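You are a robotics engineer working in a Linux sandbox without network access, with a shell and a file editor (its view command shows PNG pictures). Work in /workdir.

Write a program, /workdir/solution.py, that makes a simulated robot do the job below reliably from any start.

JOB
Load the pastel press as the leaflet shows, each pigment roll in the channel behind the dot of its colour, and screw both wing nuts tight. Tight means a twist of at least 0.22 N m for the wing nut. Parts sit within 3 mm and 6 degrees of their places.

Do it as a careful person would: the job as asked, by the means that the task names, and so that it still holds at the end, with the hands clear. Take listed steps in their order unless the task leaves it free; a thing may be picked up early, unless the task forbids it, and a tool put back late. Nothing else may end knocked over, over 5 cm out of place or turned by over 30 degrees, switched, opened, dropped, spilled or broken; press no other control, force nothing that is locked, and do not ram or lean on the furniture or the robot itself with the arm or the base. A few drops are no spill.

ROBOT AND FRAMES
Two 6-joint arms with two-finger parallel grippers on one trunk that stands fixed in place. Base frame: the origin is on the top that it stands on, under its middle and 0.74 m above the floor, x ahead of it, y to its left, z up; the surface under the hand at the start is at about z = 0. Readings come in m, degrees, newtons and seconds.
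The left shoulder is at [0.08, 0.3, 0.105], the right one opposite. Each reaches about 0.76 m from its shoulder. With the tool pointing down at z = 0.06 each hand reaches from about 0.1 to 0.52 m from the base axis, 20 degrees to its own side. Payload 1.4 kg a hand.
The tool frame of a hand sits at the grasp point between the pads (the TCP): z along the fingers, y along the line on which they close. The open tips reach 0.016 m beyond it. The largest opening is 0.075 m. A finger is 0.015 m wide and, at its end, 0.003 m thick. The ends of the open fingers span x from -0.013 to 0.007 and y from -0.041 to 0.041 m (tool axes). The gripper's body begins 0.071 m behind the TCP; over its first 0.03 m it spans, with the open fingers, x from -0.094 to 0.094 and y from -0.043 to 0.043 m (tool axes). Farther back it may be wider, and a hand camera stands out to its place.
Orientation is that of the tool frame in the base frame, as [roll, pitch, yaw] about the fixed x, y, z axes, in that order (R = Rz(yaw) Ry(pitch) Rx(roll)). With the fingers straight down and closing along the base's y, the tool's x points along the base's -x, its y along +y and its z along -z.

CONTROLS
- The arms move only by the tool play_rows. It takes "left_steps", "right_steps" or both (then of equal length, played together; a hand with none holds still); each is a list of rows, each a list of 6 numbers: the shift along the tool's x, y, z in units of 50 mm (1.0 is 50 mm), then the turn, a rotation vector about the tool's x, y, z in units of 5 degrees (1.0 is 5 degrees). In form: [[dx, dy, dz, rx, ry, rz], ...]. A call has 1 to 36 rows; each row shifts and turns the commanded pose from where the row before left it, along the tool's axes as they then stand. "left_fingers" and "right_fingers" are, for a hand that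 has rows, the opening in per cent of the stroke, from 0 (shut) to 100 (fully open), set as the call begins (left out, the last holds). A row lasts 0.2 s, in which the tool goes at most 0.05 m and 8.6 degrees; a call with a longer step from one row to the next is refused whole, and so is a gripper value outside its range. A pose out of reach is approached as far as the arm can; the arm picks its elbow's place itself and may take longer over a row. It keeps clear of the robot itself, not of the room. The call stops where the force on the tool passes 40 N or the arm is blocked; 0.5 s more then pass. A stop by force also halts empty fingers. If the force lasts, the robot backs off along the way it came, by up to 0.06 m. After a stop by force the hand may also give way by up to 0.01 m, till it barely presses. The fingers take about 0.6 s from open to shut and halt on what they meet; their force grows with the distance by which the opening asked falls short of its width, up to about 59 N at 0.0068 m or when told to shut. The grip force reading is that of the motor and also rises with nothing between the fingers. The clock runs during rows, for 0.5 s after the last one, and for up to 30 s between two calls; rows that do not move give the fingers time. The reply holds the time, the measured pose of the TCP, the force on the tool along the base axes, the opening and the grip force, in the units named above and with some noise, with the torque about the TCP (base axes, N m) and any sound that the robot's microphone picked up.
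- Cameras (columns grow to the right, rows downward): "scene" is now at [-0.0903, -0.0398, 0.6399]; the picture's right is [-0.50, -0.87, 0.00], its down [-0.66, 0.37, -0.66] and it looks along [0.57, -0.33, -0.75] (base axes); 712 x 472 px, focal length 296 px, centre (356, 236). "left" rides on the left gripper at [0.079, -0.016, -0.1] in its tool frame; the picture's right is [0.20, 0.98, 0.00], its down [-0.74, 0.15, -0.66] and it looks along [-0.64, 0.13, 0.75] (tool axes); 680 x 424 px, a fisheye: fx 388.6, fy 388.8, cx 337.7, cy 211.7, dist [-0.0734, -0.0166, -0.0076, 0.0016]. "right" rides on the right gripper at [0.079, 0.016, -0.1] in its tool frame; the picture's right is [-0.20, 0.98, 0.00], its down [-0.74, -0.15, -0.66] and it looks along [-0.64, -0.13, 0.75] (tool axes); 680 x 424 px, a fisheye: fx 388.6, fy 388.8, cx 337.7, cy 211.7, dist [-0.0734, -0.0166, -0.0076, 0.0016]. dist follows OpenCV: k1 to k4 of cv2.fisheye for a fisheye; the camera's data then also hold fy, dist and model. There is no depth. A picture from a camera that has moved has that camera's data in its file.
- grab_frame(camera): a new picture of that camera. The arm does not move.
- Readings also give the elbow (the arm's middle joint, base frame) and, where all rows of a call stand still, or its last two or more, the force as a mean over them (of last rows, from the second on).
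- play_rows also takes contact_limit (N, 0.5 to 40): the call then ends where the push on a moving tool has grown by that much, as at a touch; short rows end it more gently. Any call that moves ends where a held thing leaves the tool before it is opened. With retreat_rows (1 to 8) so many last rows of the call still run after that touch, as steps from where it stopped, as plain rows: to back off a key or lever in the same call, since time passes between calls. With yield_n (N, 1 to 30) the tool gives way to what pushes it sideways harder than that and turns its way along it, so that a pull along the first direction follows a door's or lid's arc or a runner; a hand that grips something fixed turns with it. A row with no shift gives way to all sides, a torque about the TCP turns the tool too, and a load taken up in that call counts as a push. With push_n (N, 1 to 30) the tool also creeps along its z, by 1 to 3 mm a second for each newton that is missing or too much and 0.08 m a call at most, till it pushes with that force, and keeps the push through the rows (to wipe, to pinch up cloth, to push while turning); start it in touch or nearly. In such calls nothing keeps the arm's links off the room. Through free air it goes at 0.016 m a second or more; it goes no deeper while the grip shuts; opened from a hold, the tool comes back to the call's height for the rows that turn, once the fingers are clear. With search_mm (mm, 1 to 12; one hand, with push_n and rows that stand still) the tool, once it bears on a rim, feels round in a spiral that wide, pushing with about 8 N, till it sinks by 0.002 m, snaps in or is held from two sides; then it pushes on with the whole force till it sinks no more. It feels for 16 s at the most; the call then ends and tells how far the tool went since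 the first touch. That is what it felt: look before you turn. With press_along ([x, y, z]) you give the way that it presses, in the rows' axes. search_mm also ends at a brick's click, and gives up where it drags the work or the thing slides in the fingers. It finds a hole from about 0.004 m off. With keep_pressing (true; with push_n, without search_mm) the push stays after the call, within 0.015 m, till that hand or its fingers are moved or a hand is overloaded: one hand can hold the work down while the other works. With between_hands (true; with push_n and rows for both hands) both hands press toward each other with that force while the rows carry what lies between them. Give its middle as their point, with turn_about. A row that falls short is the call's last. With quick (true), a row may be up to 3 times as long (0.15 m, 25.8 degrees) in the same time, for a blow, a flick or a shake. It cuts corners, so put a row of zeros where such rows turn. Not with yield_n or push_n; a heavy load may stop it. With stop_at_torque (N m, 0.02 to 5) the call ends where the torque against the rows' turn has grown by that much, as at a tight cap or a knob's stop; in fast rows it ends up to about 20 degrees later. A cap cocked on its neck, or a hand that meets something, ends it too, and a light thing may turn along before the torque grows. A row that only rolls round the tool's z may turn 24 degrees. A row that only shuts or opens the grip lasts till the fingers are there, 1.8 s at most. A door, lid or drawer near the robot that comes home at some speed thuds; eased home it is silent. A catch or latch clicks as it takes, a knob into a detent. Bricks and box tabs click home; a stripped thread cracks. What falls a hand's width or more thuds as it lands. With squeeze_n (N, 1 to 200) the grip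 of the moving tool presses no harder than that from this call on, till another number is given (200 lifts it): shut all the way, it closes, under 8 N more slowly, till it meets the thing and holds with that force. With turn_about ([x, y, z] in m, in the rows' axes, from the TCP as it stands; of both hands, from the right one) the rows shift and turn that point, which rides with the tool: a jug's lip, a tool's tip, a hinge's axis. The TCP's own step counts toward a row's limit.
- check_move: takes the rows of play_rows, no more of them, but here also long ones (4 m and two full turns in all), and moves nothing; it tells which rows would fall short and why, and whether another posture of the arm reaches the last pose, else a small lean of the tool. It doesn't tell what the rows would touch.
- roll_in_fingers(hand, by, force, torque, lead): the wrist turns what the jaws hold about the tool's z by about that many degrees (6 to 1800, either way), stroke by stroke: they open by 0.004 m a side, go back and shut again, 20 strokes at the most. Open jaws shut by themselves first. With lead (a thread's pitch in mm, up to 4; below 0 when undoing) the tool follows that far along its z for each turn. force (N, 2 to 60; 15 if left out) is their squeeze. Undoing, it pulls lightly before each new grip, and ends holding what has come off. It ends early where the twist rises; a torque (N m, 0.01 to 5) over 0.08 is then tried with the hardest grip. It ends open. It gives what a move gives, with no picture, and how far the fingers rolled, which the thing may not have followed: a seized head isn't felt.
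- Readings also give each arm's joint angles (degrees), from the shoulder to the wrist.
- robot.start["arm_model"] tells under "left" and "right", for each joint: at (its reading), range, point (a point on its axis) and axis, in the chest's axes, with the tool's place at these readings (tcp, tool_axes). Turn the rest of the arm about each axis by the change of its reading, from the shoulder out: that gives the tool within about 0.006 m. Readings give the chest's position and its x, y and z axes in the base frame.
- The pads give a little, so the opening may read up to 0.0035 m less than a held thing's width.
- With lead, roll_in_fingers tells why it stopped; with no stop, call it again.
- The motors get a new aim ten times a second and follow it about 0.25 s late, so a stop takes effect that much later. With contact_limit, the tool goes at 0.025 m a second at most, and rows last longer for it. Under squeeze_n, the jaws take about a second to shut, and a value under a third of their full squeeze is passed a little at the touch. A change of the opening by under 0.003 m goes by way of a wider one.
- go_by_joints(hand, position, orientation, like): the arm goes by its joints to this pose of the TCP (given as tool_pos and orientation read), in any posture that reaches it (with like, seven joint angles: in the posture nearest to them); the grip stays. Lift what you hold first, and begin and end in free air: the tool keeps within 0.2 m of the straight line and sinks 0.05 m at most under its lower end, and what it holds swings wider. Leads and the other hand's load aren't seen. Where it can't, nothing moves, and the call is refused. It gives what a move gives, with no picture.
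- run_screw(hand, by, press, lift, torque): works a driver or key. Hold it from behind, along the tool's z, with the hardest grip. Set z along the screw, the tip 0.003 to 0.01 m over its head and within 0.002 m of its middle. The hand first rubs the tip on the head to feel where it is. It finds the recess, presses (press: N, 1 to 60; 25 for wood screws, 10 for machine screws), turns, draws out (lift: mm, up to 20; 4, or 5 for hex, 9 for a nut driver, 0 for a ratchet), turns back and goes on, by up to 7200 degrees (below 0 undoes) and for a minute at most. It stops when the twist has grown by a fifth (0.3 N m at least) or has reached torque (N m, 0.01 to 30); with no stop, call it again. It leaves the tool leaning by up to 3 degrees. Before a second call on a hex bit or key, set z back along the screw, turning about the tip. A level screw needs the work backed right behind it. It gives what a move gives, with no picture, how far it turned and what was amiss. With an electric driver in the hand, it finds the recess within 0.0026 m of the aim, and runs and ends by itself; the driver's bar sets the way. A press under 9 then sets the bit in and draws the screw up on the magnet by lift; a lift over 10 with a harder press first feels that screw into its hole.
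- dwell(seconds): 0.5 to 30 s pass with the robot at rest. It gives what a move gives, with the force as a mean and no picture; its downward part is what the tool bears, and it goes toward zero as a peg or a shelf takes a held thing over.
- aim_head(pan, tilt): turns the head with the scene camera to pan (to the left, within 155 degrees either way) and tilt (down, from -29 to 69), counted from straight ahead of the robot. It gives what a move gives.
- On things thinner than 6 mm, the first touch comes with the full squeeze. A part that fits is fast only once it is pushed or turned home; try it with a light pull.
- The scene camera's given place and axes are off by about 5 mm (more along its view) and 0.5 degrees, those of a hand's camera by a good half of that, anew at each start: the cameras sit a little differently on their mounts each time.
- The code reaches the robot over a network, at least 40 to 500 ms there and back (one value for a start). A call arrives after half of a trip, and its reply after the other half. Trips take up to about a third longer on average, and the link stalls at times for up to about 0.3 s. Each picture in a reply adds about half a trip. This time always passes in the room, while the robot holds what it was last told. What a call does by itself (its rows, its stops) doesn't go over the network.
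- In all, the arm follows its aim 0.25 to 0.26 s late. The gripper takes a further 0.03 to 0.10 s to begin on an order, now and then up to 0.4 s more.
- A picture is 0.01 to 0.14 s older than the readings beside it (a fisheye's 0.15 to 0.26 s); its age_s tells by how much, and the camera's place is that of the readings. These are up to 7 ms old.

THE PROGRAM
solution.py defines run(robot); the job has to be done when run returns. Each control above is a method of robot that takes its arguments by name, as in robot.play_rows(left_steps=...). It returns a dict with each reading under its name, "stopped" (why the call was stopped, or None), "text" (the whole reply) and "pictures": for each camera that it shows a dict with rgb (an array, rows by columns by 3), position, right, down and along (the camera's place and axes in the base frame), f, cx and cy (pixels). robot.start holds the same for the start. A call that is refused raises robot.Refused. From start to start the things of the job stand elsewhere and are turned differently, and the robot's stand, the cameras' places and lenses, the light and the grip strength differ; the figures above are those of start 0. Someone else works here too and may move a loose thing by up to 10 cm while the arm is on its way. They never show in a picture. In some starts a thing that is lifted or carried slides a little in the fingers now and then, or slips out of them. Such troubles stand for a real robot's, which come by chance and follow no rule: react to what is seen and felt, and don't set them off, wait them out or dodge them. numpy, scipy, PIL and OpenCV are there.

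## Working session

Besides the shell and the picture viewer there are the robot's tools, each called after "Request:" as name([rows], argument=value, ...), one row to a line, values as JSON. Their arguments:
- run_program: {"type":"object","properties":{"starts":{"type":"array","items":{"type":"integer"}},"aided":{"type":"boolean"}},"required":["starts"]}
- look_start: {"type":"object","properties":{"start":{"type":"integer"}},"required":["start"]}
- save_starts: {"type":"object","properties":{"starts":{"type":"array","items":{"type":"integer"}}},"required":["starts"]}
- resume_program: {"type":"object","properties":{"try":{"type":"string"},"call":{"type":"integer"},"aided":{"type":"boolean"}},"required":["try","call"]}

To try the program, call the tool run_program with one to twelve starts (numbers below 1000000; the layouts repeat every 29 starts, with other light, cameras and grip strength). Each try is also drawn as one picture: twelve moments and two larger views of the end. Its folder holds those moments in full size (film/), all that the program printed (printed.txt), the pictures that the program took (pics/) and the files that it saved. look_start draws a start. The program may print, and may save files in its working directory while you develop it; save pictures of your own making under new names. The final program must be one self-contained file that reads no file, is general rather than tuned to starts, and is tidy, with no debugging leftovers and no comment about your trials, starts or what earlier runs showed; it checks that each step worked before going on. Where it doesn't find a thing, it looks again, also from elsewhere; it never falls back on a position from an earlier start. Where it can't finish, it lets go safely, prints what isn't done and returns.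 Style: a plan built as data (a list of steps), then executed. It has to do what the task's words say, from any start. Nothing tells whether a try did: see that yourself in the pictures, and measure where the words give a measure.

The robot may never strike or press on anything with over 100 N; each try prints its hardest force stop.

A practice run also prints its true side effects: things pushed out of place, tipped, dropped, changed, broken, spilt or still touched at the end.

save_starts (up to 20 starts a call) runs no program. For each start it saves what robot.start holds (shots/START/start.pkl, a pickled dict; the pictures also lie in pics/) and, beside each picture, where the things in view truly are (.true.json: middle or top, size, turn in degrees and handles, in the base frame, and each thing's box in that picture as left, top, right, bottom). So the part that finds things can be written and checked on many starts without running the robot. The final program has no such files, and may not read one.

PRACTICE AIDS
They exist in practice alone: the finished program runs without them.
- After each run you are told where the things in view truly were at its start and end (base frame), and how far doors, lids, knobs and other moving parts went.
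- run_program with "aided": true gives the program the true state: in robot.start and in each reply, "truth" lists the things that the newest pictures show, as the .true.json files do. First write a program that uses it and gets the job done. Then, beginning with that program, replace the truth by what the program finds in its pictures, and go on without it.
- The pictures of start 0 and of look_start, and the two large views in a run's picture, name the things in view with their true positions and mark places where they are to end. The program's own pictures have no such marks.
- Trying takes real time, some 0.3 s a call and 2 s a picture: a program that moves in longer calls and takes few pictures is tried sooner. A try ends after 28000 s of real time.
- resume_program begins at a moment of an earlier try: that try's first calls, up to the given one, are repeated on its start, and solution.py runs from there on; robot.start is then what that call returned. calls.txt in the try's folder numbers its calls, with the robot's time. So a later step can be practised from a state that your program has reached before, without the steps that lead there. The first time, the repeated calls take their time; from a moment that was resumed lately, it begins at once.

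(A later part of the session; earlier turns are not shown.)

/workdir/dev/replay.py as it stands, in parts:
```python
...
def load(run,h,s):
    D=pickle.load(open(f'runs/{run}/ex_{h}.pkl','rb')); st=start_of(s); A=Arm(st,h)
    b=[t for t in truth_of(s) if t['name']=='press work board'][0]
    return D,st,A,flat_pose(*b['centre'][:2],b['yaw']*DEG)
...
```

```bash
cd /workdir; cut -c1-200 runs/040_start208/log.txt; python - <<'EOF'
import pickle,sys
sys.path.insert(0,'dev')
from lab import *
for s in (208,209,212,222,203):
    n,truth,(job,)=pickle.load(open(f'ck035/{s}_s5.pkl','rb')); a=job.hand.arm; print(s,a.upper_arm,a.forearm,a.wrist_link,a.rest/DEG,a.rest_angles/DEG,a.low/DEG,a.high/DEG)
EOF
```

```text
   text 25 the right upper arm leant on something, up to 4 N
elbow 50 6 aim [39. 50. 35.] err [ 0.1  1.4 -0.1] dz -11.0 [0.9 0.1 0.7] None every row is in reach
    1 aim [42. 50. 35.] err [-2.   1.1 -0.1] dz 12.3 [-0.6  0.3  0. ] None every row is in reach
    1 aim [39. 50. 35.] err [0.9 1.2 0. ] dz -18.5 [ 1.8 -0.4 -0.2] None every row is in reach
    4 aim [42. 50. 35.] err [-1.9  1.2 -0.6] dz 12.9 [0.6 0.1 1.1] None every row is in reach
    4 aim [39. 50. 35.] err [0.9 0.6 0.2] dz -14.4 [ 0.7  0.3 -0.4] None every row is in reach
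elbow 42 6 aim [44.76 42.   35.  ] err [-1.56  1.4  -0.5 ] dz 8.2 [-3.7  1.1 -2.2] None every row is in reach
    1 aim [47.76 42.   35.  ] err [-1.36  0.6  -0.1 ] dz 10.5 [-0.9  0.2 -0.3] None every row is in reach
    1 aim [44.76 42.   35.  ] err [1.24 0.6  0.1 ] dz -17.5 [ 1.5  0.  -1. ] None every row is in reach
    4 aim [47.76 42.   35.  ] err [-1.66  0.7  -0.2 ] dz 13.2 [-1.7 -0.4 -0.4] None every row is in reach
    4 aim [44.76 42.   35.  ] err [1.14 0.6  0.1 ] dz -16.8 [0.5 0.1 0. ] None every row is in reach
elbow 36 6 aim [49.08 36.   35.  ] err [-1.48  1.1  -0.5 ] dz 8.8 [-1.3  0.8  0. ] None every row is in reach
    1 aim [52.08 36.   35.  ] err [-2.08  2.   -0.9 ] dz 10.7 [ 0.7  0.6 -0.1] None every row is in reach
    1 aim [49.08 36.   35.  ] err [0.62 0.5  0.1 ] dz -10.9 [ 2.1 -0.9  0.7] None every row is in reach
    4 aim [52.08 36.   35.  ] err [-1.38  0.6  -0.4 ] dz 12.0 [-3.6  1.6 -1.5] None every row is in reach
    4 aim [49.08 36.   35.  ] err [0.72 0.8  0.  ] dz -13.9 [ 0.1 -0.8 -1.2] None every row is in reach
elbow 32 6 aim [51.96 32.   35.  ] err [-1.36  0.8  -0.1 ] dz 9.4 [0.  0.3 0.7] None every row is in reach
    1 aim [54.96 32.   35.  ] err [-2.06  1.2  -0.4 ] dz 14.3 [-0.4  0.6  0.5] None every row is in reach
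    1 aim [51.96 32.   35.  ] err [0.44 0.3  0.6 ] dz -8.9 [-2.   0.  -1.6] None every row is in reach
    4 aim [54.96 32.   35.  ] err [-1.46  0.8  -0.5 ] dz 11.0 [ 0.9 -0.2  0.5] None every row is in reach
    4 aim [51.96 32.   35.  ] err [ 0.54  0.7  -0.2 ] dz -10.9 [ 5.9 -1.2  1.8] None every row is in reach
elbow 28 6 aim [54.84 28.   35.  ] err [-1.34  1.   -0.4 ] dz 8.3 [-3.5  0.1 -1.9] None every row is in reach
    1 aim [57.84 28.   35.  ] err [-1.74  2.8  -1.4 ] dz 3.1 [ 1.1 -0.6  1.1] None every row is in reach
    1 aim [54.84 28.   35.  ] err [-0.04  2.5  -0.9 ] dz -14.7 [-0.5  0.1 -1.7] None every row is in reach
    4 aim [57.84 28.   35.  ] err [-1.84  1.7  -1.2 ] dz 11.9 [-2.3  0.2 -0.5] None every row is in reach
    4 aim [54.84 28.   35.  ] err [-0.64  3.   -1.3 ] dz -10.9 [ 4.8 -1.2  1.9] None every row is in reach
elbow 24 6 aim [57.72 24.   35.  ] err [-2.32  2.9  -1.2 ] dz 9.1 [-1.9  0.5 -0.2] None every row is in reach
    1 aim [60.72 24.   35.  ] err [-2.32  2.9  -1.5 ] dz 10.0 [-1.6 -0.3 -1.6] None every row is in reach
    1 aim [57.72 24.   35.  ] err [-0.12  3.1  -1.2 ] dz -17.2 [ 2.3 -0.4 -1.4] None every row is in reach
    4 aim [60.72 24.   35.  ] err [-2.72  3.6  -1.8 ] dz 9.8 [-3.3  0.9 -1.6] None every row is in reach
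    4 aim [57.72 24.   35.  ] err [-0.42  3.3  -1.1 ] dz -17.1 [ 4.5 -0.5  0.4] None every row is in reach
208 0.2640161140342003 0.2522196453706477 [0.   0.07] [ 0.53 25.8  73.68 81.44 89.43 -0.53] [  0.53 -64.2   59.9    5.21   0.56  -0.53] [-148.  -88.    2.  -88.    2. -118.] [173. 118. 175.  88. 178. 118.]
209 0.2640251879169682 0.2522725707276338 [0.   0.07] [ 0.46 25.67 73.93 81.2  89.46  0.73] [  0.46 -64.35  60.19   4.95   0.54   0.73] [-148.  -88.    2.  -88.    2. -118.] [173. 118. 175.  88. 178. 118.]
212 0.2640337287513858 0.25224999340239956 [0.   0.07] [ 0.51 25.11 75.66 79.4  89.34  0.69] [ -0.51 -64.9   61.92   3.14  -0.66  -0.69] [-148.  -88.    2.  -88.    2. -118.] [173. 118. 175.  88. 178. 118.]
222 0.26404611222440993 0.2521728246050028 [0.   0.07] [ 0.54 25.41 72.63 82.41 89.41  0.58] [ -0.54 -64.59  58.85   6.19  -0.59  -0.58] [-148.  -88.    2.  -88.    2. -118.] [173. 118. 175.  88. 178. 118.]
203 0.2640124611183422 0.25228535314312406 [-0.    0.07] [ 0.44 25.85 73.41 82.26 89.08  0.24] [  0.44 -64.15  59.65   6.01   0.92   0.24] [-148.  -88.    2.  -88.    2. -118.] [173. 118. 175.  88. 178. 118.]
```

```bash
cd /workdir; wc -l src/*.py; cat src/50_hand.py
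```

```text
   141 src/00_head.py
    87 src/10_arm.py
   280 src/20_view.py
   134 src/30_shapes.py
   106 src/35_scene.py
   162 src/37_parts.py
    91 src/40_calibration.py
    62 src/45_room.py
   240 src/50_hand.py
   257 src/60_job.py
   117 src/65_parts.py
   300 src/70_moulds.py
    93 src/75_rolls.py
   216 src/80_nuts.py
    76 src/90_plan.py
  2362 total
# ---------------------------------------------------------------------------------------- hand

def read_tool(reply, side):
    roll, pitch, yaw = np.array(reply[side + "_orientation"]) * DEG
    return pose(about_z(yaw) @ about_y(pitch) @ about_x(roll), reply[side + "_tool_pos"])


class Hand:
    """One arm with its gripper and camera, moved to true poses despite friction and misreadings."""

    FRICTION = np.array([0.27, 0.78, 0.55, 0.55, 0.5, 0.38]) * DEG   # a moving joint trails by this
    SCATTER = np.array([0.07, 0.09, 0.13, 0.11, 0.11, 0.11]) * DEG   # and stops this far off
    STIFFNESS = np.array([80.0, 80, 80, 10, 10, 10])                # N m a radian
    LEAST_ELBOW = 20 * DEG

    def __init__(self, robot, side, room, press):
        self.robot, self.side, self.room, self.reply = robot, side, room, robot.start
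        self.arm = Arm(robot.start, side)
        self.aim = read_tool(robot.start, side)
        mount = inverse(self.aim) @ View(robot.start["pictures"][side]).read_pose
        self.calibration = Calibration(self.arm, mount, press, self.arm.solve(self.aim)[0])
        self.held = np.zeros((0, 4))
        self.doubt = np.zeros((7, 7))
        self.bear(np.zeros(3))
        self.doubt[:6, :6] = spread([2] * 3, [0.4] * 3)

    def tool(self):
        return self.calibration.tool()

    def joints(self):
        return self.calibration.q + self.calibration.error(self.calibration.q, self.calibration.way)

    def opening(self):
        return self.reply[self.side + "_opening"]

    def force(self):
        return np.array(self.reply[self.side + "_force"])

    def torque(self):
        return np.array(self.reply[self.side + "_ft_torque"])

    def bearing(self, point):
        """The direction from the arm's foot to a point."""
        return np.arctan2(point[1] - self.arm.foot[1], point[0] - self.arm.foot[0])

    def look(self):
        view = View(self.robot.grab_frame(camera=self.side)["pictures"][self.side])
        view.pose = self.calibration.camera()
        view.hidden = fingers_mask(view, self.tool(), self.opening())
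        return view

    # What the arm can reach, and by which way.

    def body(self, q, opening=None):
        opening = self.opening() if opening is None else opening
        return arm_balls(self.arm, q, np.vstack([hand_balls(self.side, round(opening / MM)), self.held]))

    def reach(self, target, grace=0.0):
        """The true joint angles for a pose, or None if they come nearer to their ends than `grace` allows."""
        q, short = self.arm.solve(target)
        read = q - self.calibration.error(q, np.zeros(6))
        return q if short == 0 and self.arm.room(read) > -grace and min(q[2], read[2]) > self.LEAST_ELBOW - 3 * grace else None

    def gap(self, target, opening=None, ignore=()):
        """The room round the arm at a pose; far below zero if it is out of reach."""
        q = self.reach(target)
        return -1.0 if q is None else self.room.gap(self.body(q, opening), ignore)

    def grasp_gap(self, target, opening, ignore=()):
        """The same, but the fingertips, which have to come close to things, need a quarter of the room."""
        q = self.reach(target)
        if q is None:
            return -1.0
        body = self.body(q, opening)
        tips = np.linalg.norm(body[:, :3] - target[:3, 3], axis=1) < opening / 2 + 15 * MM
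        return float((self.room.gaps(body, ignore) * (1 + 3 * tips)).min())

    def above(self, target, height):
        """A pose that much higher, drawn in towards the foot as far as the arm needs."""
        for back in np.arange(0, 0.06, 0.003):
            higher = shift(*about_z(self.bearing(target[:3, 3])) @ (-back, 0, height)) @ target
            if self.reach(higher) is not None:
                return higher
        return raised(target, height)

    def lifted(self, q, height):
        """The same joint angles with the shoulder raised till the tool is at that height."""
        q = q.copy()
        while self.arm.tool(q)[2, 3] < height and q[1] > -45 * DEG:
            q[1] -= 1.5 * DEG
        return q

    @staticmethod
    def joint_line(start, end):
        rows = max(np.linalg.norm((end - start)[:3]) / (3.5 * DEG), np.linalg.norm((end - start)[3:]) / (7 * DEG), 1e-3)
        return [end + (start - end) * left / rows for left in [*np.arange(rows - 1, 0.5, -1), min(0.35, rows / 3), 0]]

    def spare(self, path, margin, opening=None):
        """The least room along a path beyond the margin, which shrinks to what its two ends have."""
        bodies = [self.body(q, opening) for q in path]
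        gaps = np.array([self.room.gaps(body) for body in bodies])
        needed = np.full(gaps.shape, margin)
        for end in (0, -1):
            away = np.linalg.norm((bodies - bodies[end])[..., :3], axis=2)
            needed = np.minimum(needed, gaps[end] + 0.15 * away - 1.5 * MM)
        return (gaps - needed).min()

    def route(self, goal, margin, opening=None):
        start = self.joints()
        level, options = max(self.arm.tool(q)[2, 3] for q in (start, goal)), []
        for height in (0, *(level + lift for lift in (0, 0.025, 0.05, 0.09, 0.14, 0.2))):
            corners = [start, self.lifted(start, height), self.lifted(goal, height), goal]
            path = [start] + [q for a, b in zip(corners, corners[1:]) if np.any(a != b) for q in self.joint_line(a, b)]
            options.append((self.spare(path, margin, opening), path))
            if options[-1][0] >= 0:
                break
        spare, path = max(options, key=lambda option: option[0])
        if spare < -0.6 * margin:
            raise Trouble("there is no clear way for the arm")
        return path

    # Moving.

    def _take(self, reply):
        self.reply = reply
        self.calibration.follow(self.arm.solve(read_tool(reply, self.side))[0])
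        if reply["stopped"]:
            self.aim = read_tool(reply, self.side)
            self.doubt[:6, :6] += spread([8] * 3, [1.5] * 3)
            raise Stop(reply["stopped"].split(";")[0])

    def _play(self, commands, opening=None, **options):
        """Send commanded joint angles, one set a row."""
        if opening is not None:
            options[self.side + "_fingers"] = float(np.clip(100 * opening / OPEN, 0, 100))
        rows = []
        for q in commands:
            start, end = self.aim, self.arm.tool(q)
            way = untwist(inverse(start) @ end)
            parts = int(max(np.linalg.norm(way[:3]) / (45 * MM), np.linalg.norm(way[3:]) / (8 * DEG))) + 1
            for part in range(1, parts + 1):
                aim = between(start, end, part / parts)
                step, self.aim = untwist(inverse(self.aim) @ aim), aim
                rows.append([float(x) for x in np.concatenate([step[:3] / (50 * MM), step[3:] / (5 * DEG)])])
        for first in range(0, len(rows), 36):
            self._take(self.robot.play_rows(**{self.side + "_steps": rows[first:first + 36]}, **options))

    def _command(self, q, way):
        """The joint readings that go with true angles, and the command that bears the load there."""
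        goal = q - self.calibration.error(q - self.calibration.error(q, way), way)
        return goal, goal - self.load * self.sag(goal)

    def run(self, path, free=True, **options):
        """Go through true joint angles, leading each joint by its friction, then ease off."""
        before = self.calibration.q
        last, way, push, commands = self.joints(), self.calibration.way, np.zeros(6), []
        for q in path:
            way = np.clip(way + (q - last) / (0.15 * DEG), -1, 1)
            push = np.clip(push + (q - last) / (0.03 * DEG), -1, 1)
            goal, rest = self._command(q, way)
            commands.append(rest + push * self.FRICTION)
            last = q
        self._play(commands + [commands[-1]] * 2 + [rest + 0.2 * push * self.FRICTION], **options)
        if free:
            self._learn(goal, np.abs(push) > 0.9, np.linalg.norm(self.calibration.q - before))

    def give(self, q, force, point):
        """How far the joints give under a force on a point in the tool's axes."""
        tool, places, axes = self.arm.chain(q)
        return (np.cross(apply(tool, point) - places, force) * axes).sum(1) / self.STIFFNESS

    def sag(self, q):
        return self.give(q, self.load_force, self.load_point)

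    def _learn(self, goal, moved, distance):
        """Correct the tracked command and the load by where the joints that moved came to rest."""
        tool, places, axes = self.arm.chain(goal)
        self.doubt[:6, :6] += spread([0.05 + 0.5 * distance] * 3, [0.01 + 0.05 * distance] * 3)
        slopes = np.vstack([np.cross(axes, tool[:3, 3] - places).T, axes.T])
        slopes = np.column_stack([np.linalg.inv(slopes), self.sag(goal)])[moved]
        noise = np.diag((1.3 * self.SCATTER[moved]) ** 2)
        gain = self.doubt @ slopes.T @ np.linalg.inv(slopes @ self.doubt @ slopes.T + noise)
        change = gain @ (self.calibration.q - goal)[moved]
        self.doubt -= gain @ slopes @ self.doubt
        self.aim = pose(rotation(change[3:6]) @ self.aim[:3, :3], self.aim[:3, 3] + change[:3])
        self.load += change[6]

    def go(self, target, opening=None, margin=20 * MM):
        """Travel to a pose through free air."""
        goal = self.reach(target, 2.8 * DEG)
        if goal is None:
            raise Trouble("a pose is out of reach")
        self.run(self.route(goal, margin, opening), opening=opening)

    def straight(self, start, target, step, turn=5 * DEG):
        """True joint angles along a straight line of the tool, slowing towards its end."""
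        way = untwist(inverse(start) @ target)
        rows = max(np.linalg.norm(way[:3]) / step, np.linalg.norm(way[3:]) / turn, 1e-3)
        left = [*np.arange(rows - 1, 0.5, -1), min(0.35, rows / 3), 0]
        return [self.arm.solve(between(start, target, 1 - x / rows))[0] for x in left]

    def move(self, target, step=12 * MM, turn=5 * DEG, **options):
        self.run(self.straight(self.tool(), target, step, turn), **options)

    def miss(self, target, point=(0, 0, 0), weights=1.0):
        """How far a point in the tool's axes is from where it belongs, and how far the tool is turned."""
        tool = self.tool()
        return weights * np.concatenate([apply(target, point) - apply(tool, point),
                                         rotation_vector(target[:3, :3] @ tool[:3, :3].T)])

    def arrive(self, target, tolerance=0.6 * MM, point=(0, 0, 0)):
        """Shiver the joints out of their friction, then nudge as few of them as will do."""
        goal, rest = self._command(self.arm.solve(target)[0], np.zeros(6))
        swings = [(-1) ** k * (self.FRICTION + 0.4 * DEG * (1 - k / 5)) * (1, 1, -1, 1, 1, 1) for k in range(10)]
        self._play([rest + swing for swing in swings for _ in range(2)] + [rest])
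        self._learn(goal, np.ones(6, bool), 0.0)
        weights = np.array([1, 1, 0.5, 0.03, 0.03, 0.03])
        for _ in range(3):
            miss = self.miss(target, point, weights)
            if np.linalg.norm(miss) < tolerance:
                return
            tool, places, axes = self.arm.chain(self.joints())
            slopes = weights[:, None] * np.vstack([np.cross(axes, apply(tool, point) - places).T, axes.T])
            options = []
            for subset in range(1, 64):
                chosen = slopes * [subset >> j & 1 for j in range(6)]
                nudge = np.linalg.lstsq(chosen, miss, rcond=None)[0]
                options.append((np.sum((chosen @ nudge - miss) ** 2) + np.sum((chosen * self.SCATTER) ** 2), subset, nudge))
            self.run([self.joints() + min(options)[2]])

    def grip(self, opening, rows=1, squeeze=200):
        self._play([self.arm.solve(self.aim)[0]] * rows, opening, squeeze_n=squeeze)

    def bear(self, force, point=(0, 0, 0)):
        """Lead the arm against a force that acts on a point in the tool's axes; its size is then learnt."""
        self.load, self.load_force, self.load_point = 1.0, force, point
        self.doubt[6], self.doubt[:, 6] = 0, 0
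        self.doubt[6, 6] = 0.3 ** 2
```

```bash
cd /workdir; cat src/00_head.py src/10_arm.py; cat dev/lab.py
```

```text
"""Load the pastel press: lower mould, three pigment rolls, upper mould, two wing nuts.

The arm's readings are some millimetres and degrees off, so the working hand first calibrates
itself against the press with its own camera, and every part is placed by what that camera sees.
Lengths are in metres and angles in radians unless a name or a comment says otherwise.
"""
from dataclasses import dataclass
from functools import cache, cached_property, partial
from heapq import heappop, heappush
from itertools import count, groupby
from typing import NamedTuple

import cv2
import numpy as np
from scipy.optimize import least_squares
from scipy.spatial.transform import Rotation

MM = 0.001
DEG = np.pi / 180
UP = np.array([0.0, 0.0, 1.0])


class Trouble(Exception):
    """A step did not work."""


class Stop(Trouble):
    """The robot ended a move early."""


# ------------------------------------------------------------------------------------ geometry

def rotation(vector):
    return cv2.Rodrigues(np.asarray(vector, float))[0]


def rotation_vector(R):
    w = np.array([R[2, 1] - R[1, 2], R[0, 2] - R[2, 0], R[1, 0] - R[0, 1]]) / 2
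    sine = np.linalg.norm(w)
    angle = np.arctan2(sine, (np.trace(R) - 1) / 2)
    if angle > 3.1:
        return cv2.Rodrigues(R)[0].ravel()
    return w * (angle / sine if sine > 1e-9 else 1.0)


def about_x(angle):
    c, s = np.cos(angle), np.sin(angle)
    return np.array([[1, 0, 0], [0, c, -s], [0, s, c]])


def about_y(angle):
    c, s = np.cos(angle), np.sin(angle)
    return np.array([[c, 0, s], [0, 1, 0], [-s, 0, c]])


def about_z(angle):
    c, s = np.cos(angle), np.sin(angle)
    return np.array([[c, -s, 0], [s, c, 0], [0, 0, 1]])


def pose(R=None, p=(0, 0, 0)):
    T = np.eye(4)
    if R is not None:
        T[:3, :3] = R
    T[:3, 3] = p
    return T


def flat_pose(x, y, yaw, z=0.0):
    return pose(about_z(yaw), (x, y, z))


def shift(x=0.0, y=0.0, z=0.0):
    return pose(None, (x, y, z))


def inverse(T):
    return pose(T[:3, :3].T, -T[:3, :3].T @ T[:3, 3])


def apply(T, points):
    return np.asarray(points, float) @ T[:3, :3].T + T[:3, 3]


def twist(six):
    """The pose of a shift (first three numbers) and a rotation vector (last three)."""
    return pose(rotation(six[3:]), six[:3])


def untwist(T):
    return np.concatenate([T[:3, 3], rotation_vector(T[:3, :3])])


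def between(A, B, part):
    return A @ twist(untwist(inverse(A) @ B) * part)


def raised(T, height):
    return shift(z=height) @ T


def squared_up(M):
    u, _, vt = np.linalg.svd(np.asarray(M, float))
    return u @ vt


def unit(v):
    v = np.asarray(v, float)
    return v / (np.linalg.norm(v, axis=-1, keepdims=True) + 1e-12)


def cross(a, b):
    return np.array([a[1] * b[2] - a[2] * b[1], a[2] * b[0] - a[0] * b[2], a[0] * b[1] - a[1] * b[0]])


def wrap(angle, period=2 * np.pi):
    return (angle + period / 2) % period - period / 2


def yaw_of(T):
    return np.arctan2(T[1, 0], T[0, 0])


def tilt_of(T):
    return np.arccos(np.clip(T[2, 2], -1, 1))


def levelled(place):
    return flat_pose(*place[:2, 3], yaw_of(place), place[2, 3])


def spread(shifts_mm, turns_deg):
    """The covariance of a pose with these standard deviations along and about its axes."""
    return np.diag(np.concatenate([np.multiply(shifts_mm, MM), np.multiply(turns_deg, DEG)]) ** 2)


def pointing(heading, lean=0.0, roll=0.0):
    """Tool axes: fingers down but leaning towards `heading`, then rolled about themselves."""
    return about_z(heading) @ about_y(-lean) @ np.diag([-1.0, 1.0, -1.0]) @ about_z(roll)


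# ---------------------------------------------------------------------------------- kinematics

class Arm:
    """The six joints of one arm, from the robot's own model of it."""

    JOINTS = [0, 1, 3, 4, 5, 6]
    MARGIN = np.array([3, 3, 8, 3, 6, 3]) * DEG

    def __init__(self, start, side):
        model, chest = start["arm_model"][side], np.array(start["chest position"])
        self.rest = np.array(model["at"])[self.JOINTS] * DEG
        self.low, self.high = np.array(model["range"])[self.JOINTS].T * DEG
        self.points = np.array(model["point"])[self.JOINTS] + chest
        self.axes = unit(np.array(model["axis"])[self.JOINTS])
        self.rest_tool = pose(squared_up(np.array(model["tool_axes"]).T), model["tcp"] + chest)
        self.skews = [np.cross(np.eye(3), axis) for axis in self.axes]
        self.foot = self.points[0, :2]

        p, a = self.points, self.axes
        wrist = p[5] + a[5] * (a[5] @ (p[4] - p[5]))
        self.wrist = apply(inverse(self.rest_tool), wrist)
        _, heading, out, side_axis, ahead, below = self._wrist_axes(self.rest_tool)
        self.shoulder = np.array([(p[1] - p[0]) @ out, p[1, 2]])
        self.upper_arm = np.linalg.norm(np.cross(p[2] - p[1], side_axis))
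        self.forearm = np.linalg.norm(np.cross(p[3] - p[2], side_axis))
        self.wrist_link = np.array([(wrist - p[3]) @ ahead, (wrist - p[3]) @ below])
        own_axes = [UP, side_axis, side_axis, side_axis, ahead, self.rest_tool[:3, 2]]
        self.signs = np.sign([axis @ own for axis, own in zip(a, own_axes)])
        self.rest_angles = self._angles(self.rest_tool)[0]

    def _wrist_axes(self, tool):
        wrist = apply(tool, self.wrist)
        heading = np.arctan2(wrist[1] - self.foot[1], wrist[0] - self.foot[0])
        out = np.array([np.cos(heading), np.sin(heading), 0.0])
        side_axis = np.array([-out[1], out[0], 0.0])
        ahead = unit(cross(tool[:3, 2], side_axis))
        return wrist, heading, out, side_axis, ahead, cross(side_axis, ahead)

    def _angles(self, tool):
        wrist, heading, out, _, ahead, below = self._wrist_axes(tool)
        end = wrist - self.wrist_link[0] * ahead - self.wrist_link[1] * below
        r, z = (end[:2] - self.foot) @ out[:2] - self.shoulder[0], end[2] - self.shoulder[1]
        a, b, span = self.upper_arm, self.forearm, np.hypot(r, z)
        elbow = np.arccos(np.clip((span ** 2 - a * a - b * b) / (2 * a * b), -1, 1))
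        shoulder = np.arctan2(-z, r) - np.arctan2(b * np.sin(elbow), a + b * np.cos(elbow))
        pitch = np.arctan2(-ahead[2], ahead @ out)
        back, along = -tool[:3, 0], tool[:3, 2]
        sway = np.arctan2(cross(below, along) @ ahead, below @ along)
        roll = np.arctan2(cross(ahead, back) @ along, ahead @ back)
        angles = np.array([heading, shoulder, elbow, pitch - shoulder - elbow, sway, roll])
        return angles, max(0.0, span - a - b)

    def solve(self, tool):
        """The joint angles for a tool pose, and by how much the arm is too short for it."""
        angles, short = self._angles(tool)
        return self.rest + self.signs * wrap(angles - self.rest_angles), short

    def chain(self, q):
        """The tool pose at these joint angles, and each joint's place and axis."""
        R, t, places, axes = np.eye(3), np.zeros(3), [], []
        for point, axis, K, turn in zip(self.points, self.axes, self.skews, q - self.rest):
            places.append(R @ point + t)
            axes.append(R @ axis)
            step = np.eye(3) + np.sin(turn) * K + (1 - np.cos(turn)) * K @ K
            t = t + R @ (point - step @ point)
            R = R @ step
        return pose(R, t) @ self.rest_tool, np.array(places), np.array(axes)

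    def tool(self, q):
        return self.chain(q)[0]

    def weight_torques(self, q):
        """Roughly what each joint bears of the arm's own weight, in N m."""
        tool, p, axes = self.chain(q)
        masses = [(1, 1.4, (p[1] + p[2]) / 2), (2, 1.0, (p[2] + p[3]) / 2), (3, 0.4, p[4]),
                  (5, 0.9, apply(tool, (-0.04, 0, -0.11)))]
        torques = np.zeros(6)
        for last, mass, centre in masses:
            lever = centre - p[:last + 1]
            torques[:last + 1] -= 9.81 * mass * (axes[:last + 1, 0] * lever[:, 1] - axes[:last + 1, 1] * lever[:, 0])
        return torques

    def room(self, q):
        """How far the joints are from their usable ends; below zero when one is beyond."""
        return float(np.min(np.minimum(q - self.low, self.high - q) - self.MARGIN))


"""dev harness: call counting, logging, checkpoints"""
import dv
from dv import *
import time,re
RUN=os.path.basename(os.getcwd()); START=int(re.search(r'start(\d+)',RUN).group(1)) if 'start' in RUN else -1
LOG=open('log.txt','a',buffering=1) if START>=0 else sys.stdout
def log(*a): print(*a,file=LOG)
class Spy:
    def __init__(s,robot,n=0): s.r=robot; s.n=n; s.start=robot.start; s.Refused=robot.Refused; s.truth={}; s.note(robot.start)
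    def note(s,r):
        for t in r.get('truth') or []: s.truth.setdefault(t['name'],[])
        names={t['name'] for t in r.get('truth') or []}
        for n in names: s.truth[n]=[t for t in r['truth'] if t['name']==n]
    def __getattr__(s,k):
        if k.startswith('__') or k=='r': raise AttributeError(k)
        f=getattr(s.r,k)
        def g(**kw):
            s.n+=1; r=f(**kw); s.note(r)
            if r.get('stopped'): log('   STOP',s.n,r['stopped'])
            for l in r.get('text','').split('\n'):
                if k!='grab_frame' and l and not re.match(r'(time_s|left|right|chest|head|stops so|stopped in)',l): log('   text',s.n,l)
            return r
        return g
    def __getstate__(s): return {}
def save(name,robot,*things):
    os.makedirs('/workdir/ck',exist_ok=True); pickle.dump((robot.n,robot.truth,things),open(f'/workdir/ck/{START}_{name}.pkl','wb')); log('CHECKPOINT',name,robot.n)
def restore(name,robot):
    n,truth,things=pickle.load(open(f'/workdir/ck/{START}_{name}.pkl','rb')); spy=Spy(robot,n); spy.truth={**truth,**spy.truth}
    for t in things:
        if hasattr(t,'robot'): t.robot=spy
        if getattr(t,'hand',None): t.hand.robot=spy
    return (spy,*things)
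def shot(robot,view,items,tag=''):
    os.makedirs('dbg',exist_ok=True); cv2.imwrite(f'dbg/{robot.n:04d}{tag}.jpg',draw(view,items,k=2,full=True,gamma=.8),[1,80])
def keep(robot,view,**kw):
    os.makedirs('views',exist_ok=True); d={k:v for k,v in view.__dict__.items() if k not in('channels','edge_distances')}; pickle.dump((d,kw),open(f'views/{robot.n:04d}.pkl','wb'))
def load_view(f):
    d,kw=pickle.load(open(f,'rb')); v=View(dict(rgb=d['rgb'],right=[1,0,0],down=[0,1,0],along=[0,0,1],position=[0,0,0],f=1,cx=0,cy=0)); v.__dict__.update(d); return v,kw
def true_place(t,dz): return flat_pose(*t['centre'][:2],t['yaw']*DEG,t['centre'][2]-dz)
NAMES={'lower mould':'lower mould','upper mould':'steel-backed upper mould','red roll':'red pigment roll','blue roll':'blue pigment roll','yellow roll':'yellow pigment roll','first wing nut':'wing nut','second wing nut':'wing nut'}
def _dev(job,view,tag,items=(),**kw):
    if tag=='TROUBLE':
        import traceback; kw['why']=kw['why'][:130]+' @ '+'>'.join(f.name for f in traceback.extract_tb(sys.exc_info()[2])[1:])
    r=job.robot; f=kw.pop('fit',None); part=kw.pop('part',None)
    for k in ('by','miss','now','spot'):
        if k in kw: kw[k]=np.r_[kw[k][:3]/MM,kw[k][3:]/DEG]
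    if part is not None and 'press work board' in r.truth and NAMES[part.name] in r.truth:
        b=r.truth['press work board'][0]; C=job.press()@inverse(flat_pose(*b['centre'][:2],b['yaw']*DEG)); c=apply(f.place,part.middle)
        kw['true']=min([(apply(C,t['centre'])-c)/MM for t in r.truth[NAMES[part.name]]],key=np.linalg.norm)
    log(r.n,tag,*([f'share {f.share:.2f} n {f.count}'] if f else []),*[f'{k}='+(np.array2string(np.asarray(v,float),precision=1 if k in('by','miss','now','spot','true','F','off') else 3,separator=' ').replace('\n','') if not isinstance(v,str) else v) for k,v in kw.items()])
    if view is not None:
        shot(r,view,items,tag.replace(' ','_')); keep(r,view,tag=tag,truth=r.truth,press=job.press() if job.hand else None,leaflet=job.leaflet,items=[p for _,p in items])
dv.DEV=_dev
def status(hand,T,tag=''):
    log(tag,hand.robot.n,'miss',hand.miss(T,(0,0,0),np.r_[[1/MM]*3,[1/DEG]*3]),'F',hand.force(),hand.torque(),'load',round(hand.load,3),'open',hand.opening())
def truth_place(job,name,k=0,t=None):
    """true place (underside origin) in the calibrated frame"""
    T=job.robot.truth; b=T['press work board'][0]; B=flat_pose(*b['centre'][:2],b['yaw']*DEG)
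    t=t or (T[name][k] if name in T else [t for t in truth_of(START%29) if t['name']==name][k])
    return job.press()@inverse(B)@true_place(t,t['size'][2]/2)
def block(v,place,h): v.blocks.append((place,np.array([-.0845,-.0305,-.0015]),np.array([.0845,.0305,h+.0015])))
def find(job,shape,T,D,tag='',draws=1500,v=None):
    v=v or job.hand.look(); f=search_edges(v,shape,T,D,draws); _dev(job,v,tag,[(shape,f.place)],fit=f,moved=six(inverse(T)@f.place).round(1)); return f.place

def guarded(f):
    def run(robot):
        try: f(robot)
        except Exception as e:
            import traceback; log(traceback.format_exc()); print('FAILED',type(e).__name__,e)
    return run
def steps(robot,first=0,last=99,ck=None,extra={}):
    if first or ck: robot,job=restore(ck or f's{first}',robot)
    else: job=Job(Spy(robot))
    t0=time.process_time()
    for i,step in enumerate(plan(job)):
        if not first<=i<=last: continue
        if i in extra: carry_out(job,'extra',extra[i])
        if i>=5: save(f's{i}',job.robot,job)
        log('STEP',i,step[0],'cpu',round(time.process_time()-t0))
        if not carry_out(job,*step): print('NOT DONE',i,step[0]); return
    if last<99: save(f's{last+1}',job.robot,job)
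    print('done, cpu',round(time.process_time()-t0)); return job


def drop_nut(job,k=0,lean=-35,height=.03):
    """test only: let a nut fall over"""
    nut,hand=job.nuts[k],job.hand; locate(job,nut)
    if tilt_of(job.place(nut))<.5:
        spot=free_spot(job,nut); _,g=clearest_grasp(job,nut,[tips_down(35*DEG,2*MM)])
        pick(job,nut,lambda p:levelled(p)@g,(45*MM,22*MM),nut.JAWS)
        hand.go(pose(pointing(hand.bearing(spot)+1.3,lean*DEG),(*spot,.03+height))); job.release(); hand.grip(.05,4); let_go(job,.05); job.note(nut,flat_pose(*spot,0,.01))
def nut_test(job):
    for h in (.02,.05,.08):
        drop_nut(job,0,-35,h); nut=job.nuts[0]
        for _ in range(4):
            locate(job,nut); log('NUT tilt',round(tilt_of(job.place(nut))/DEG),[t['centre'] for t in job.robot.truth['wing nut']])
            if tilt_of(job.place(nut))<40*DEG: break
            stand_up(job,nut)
```

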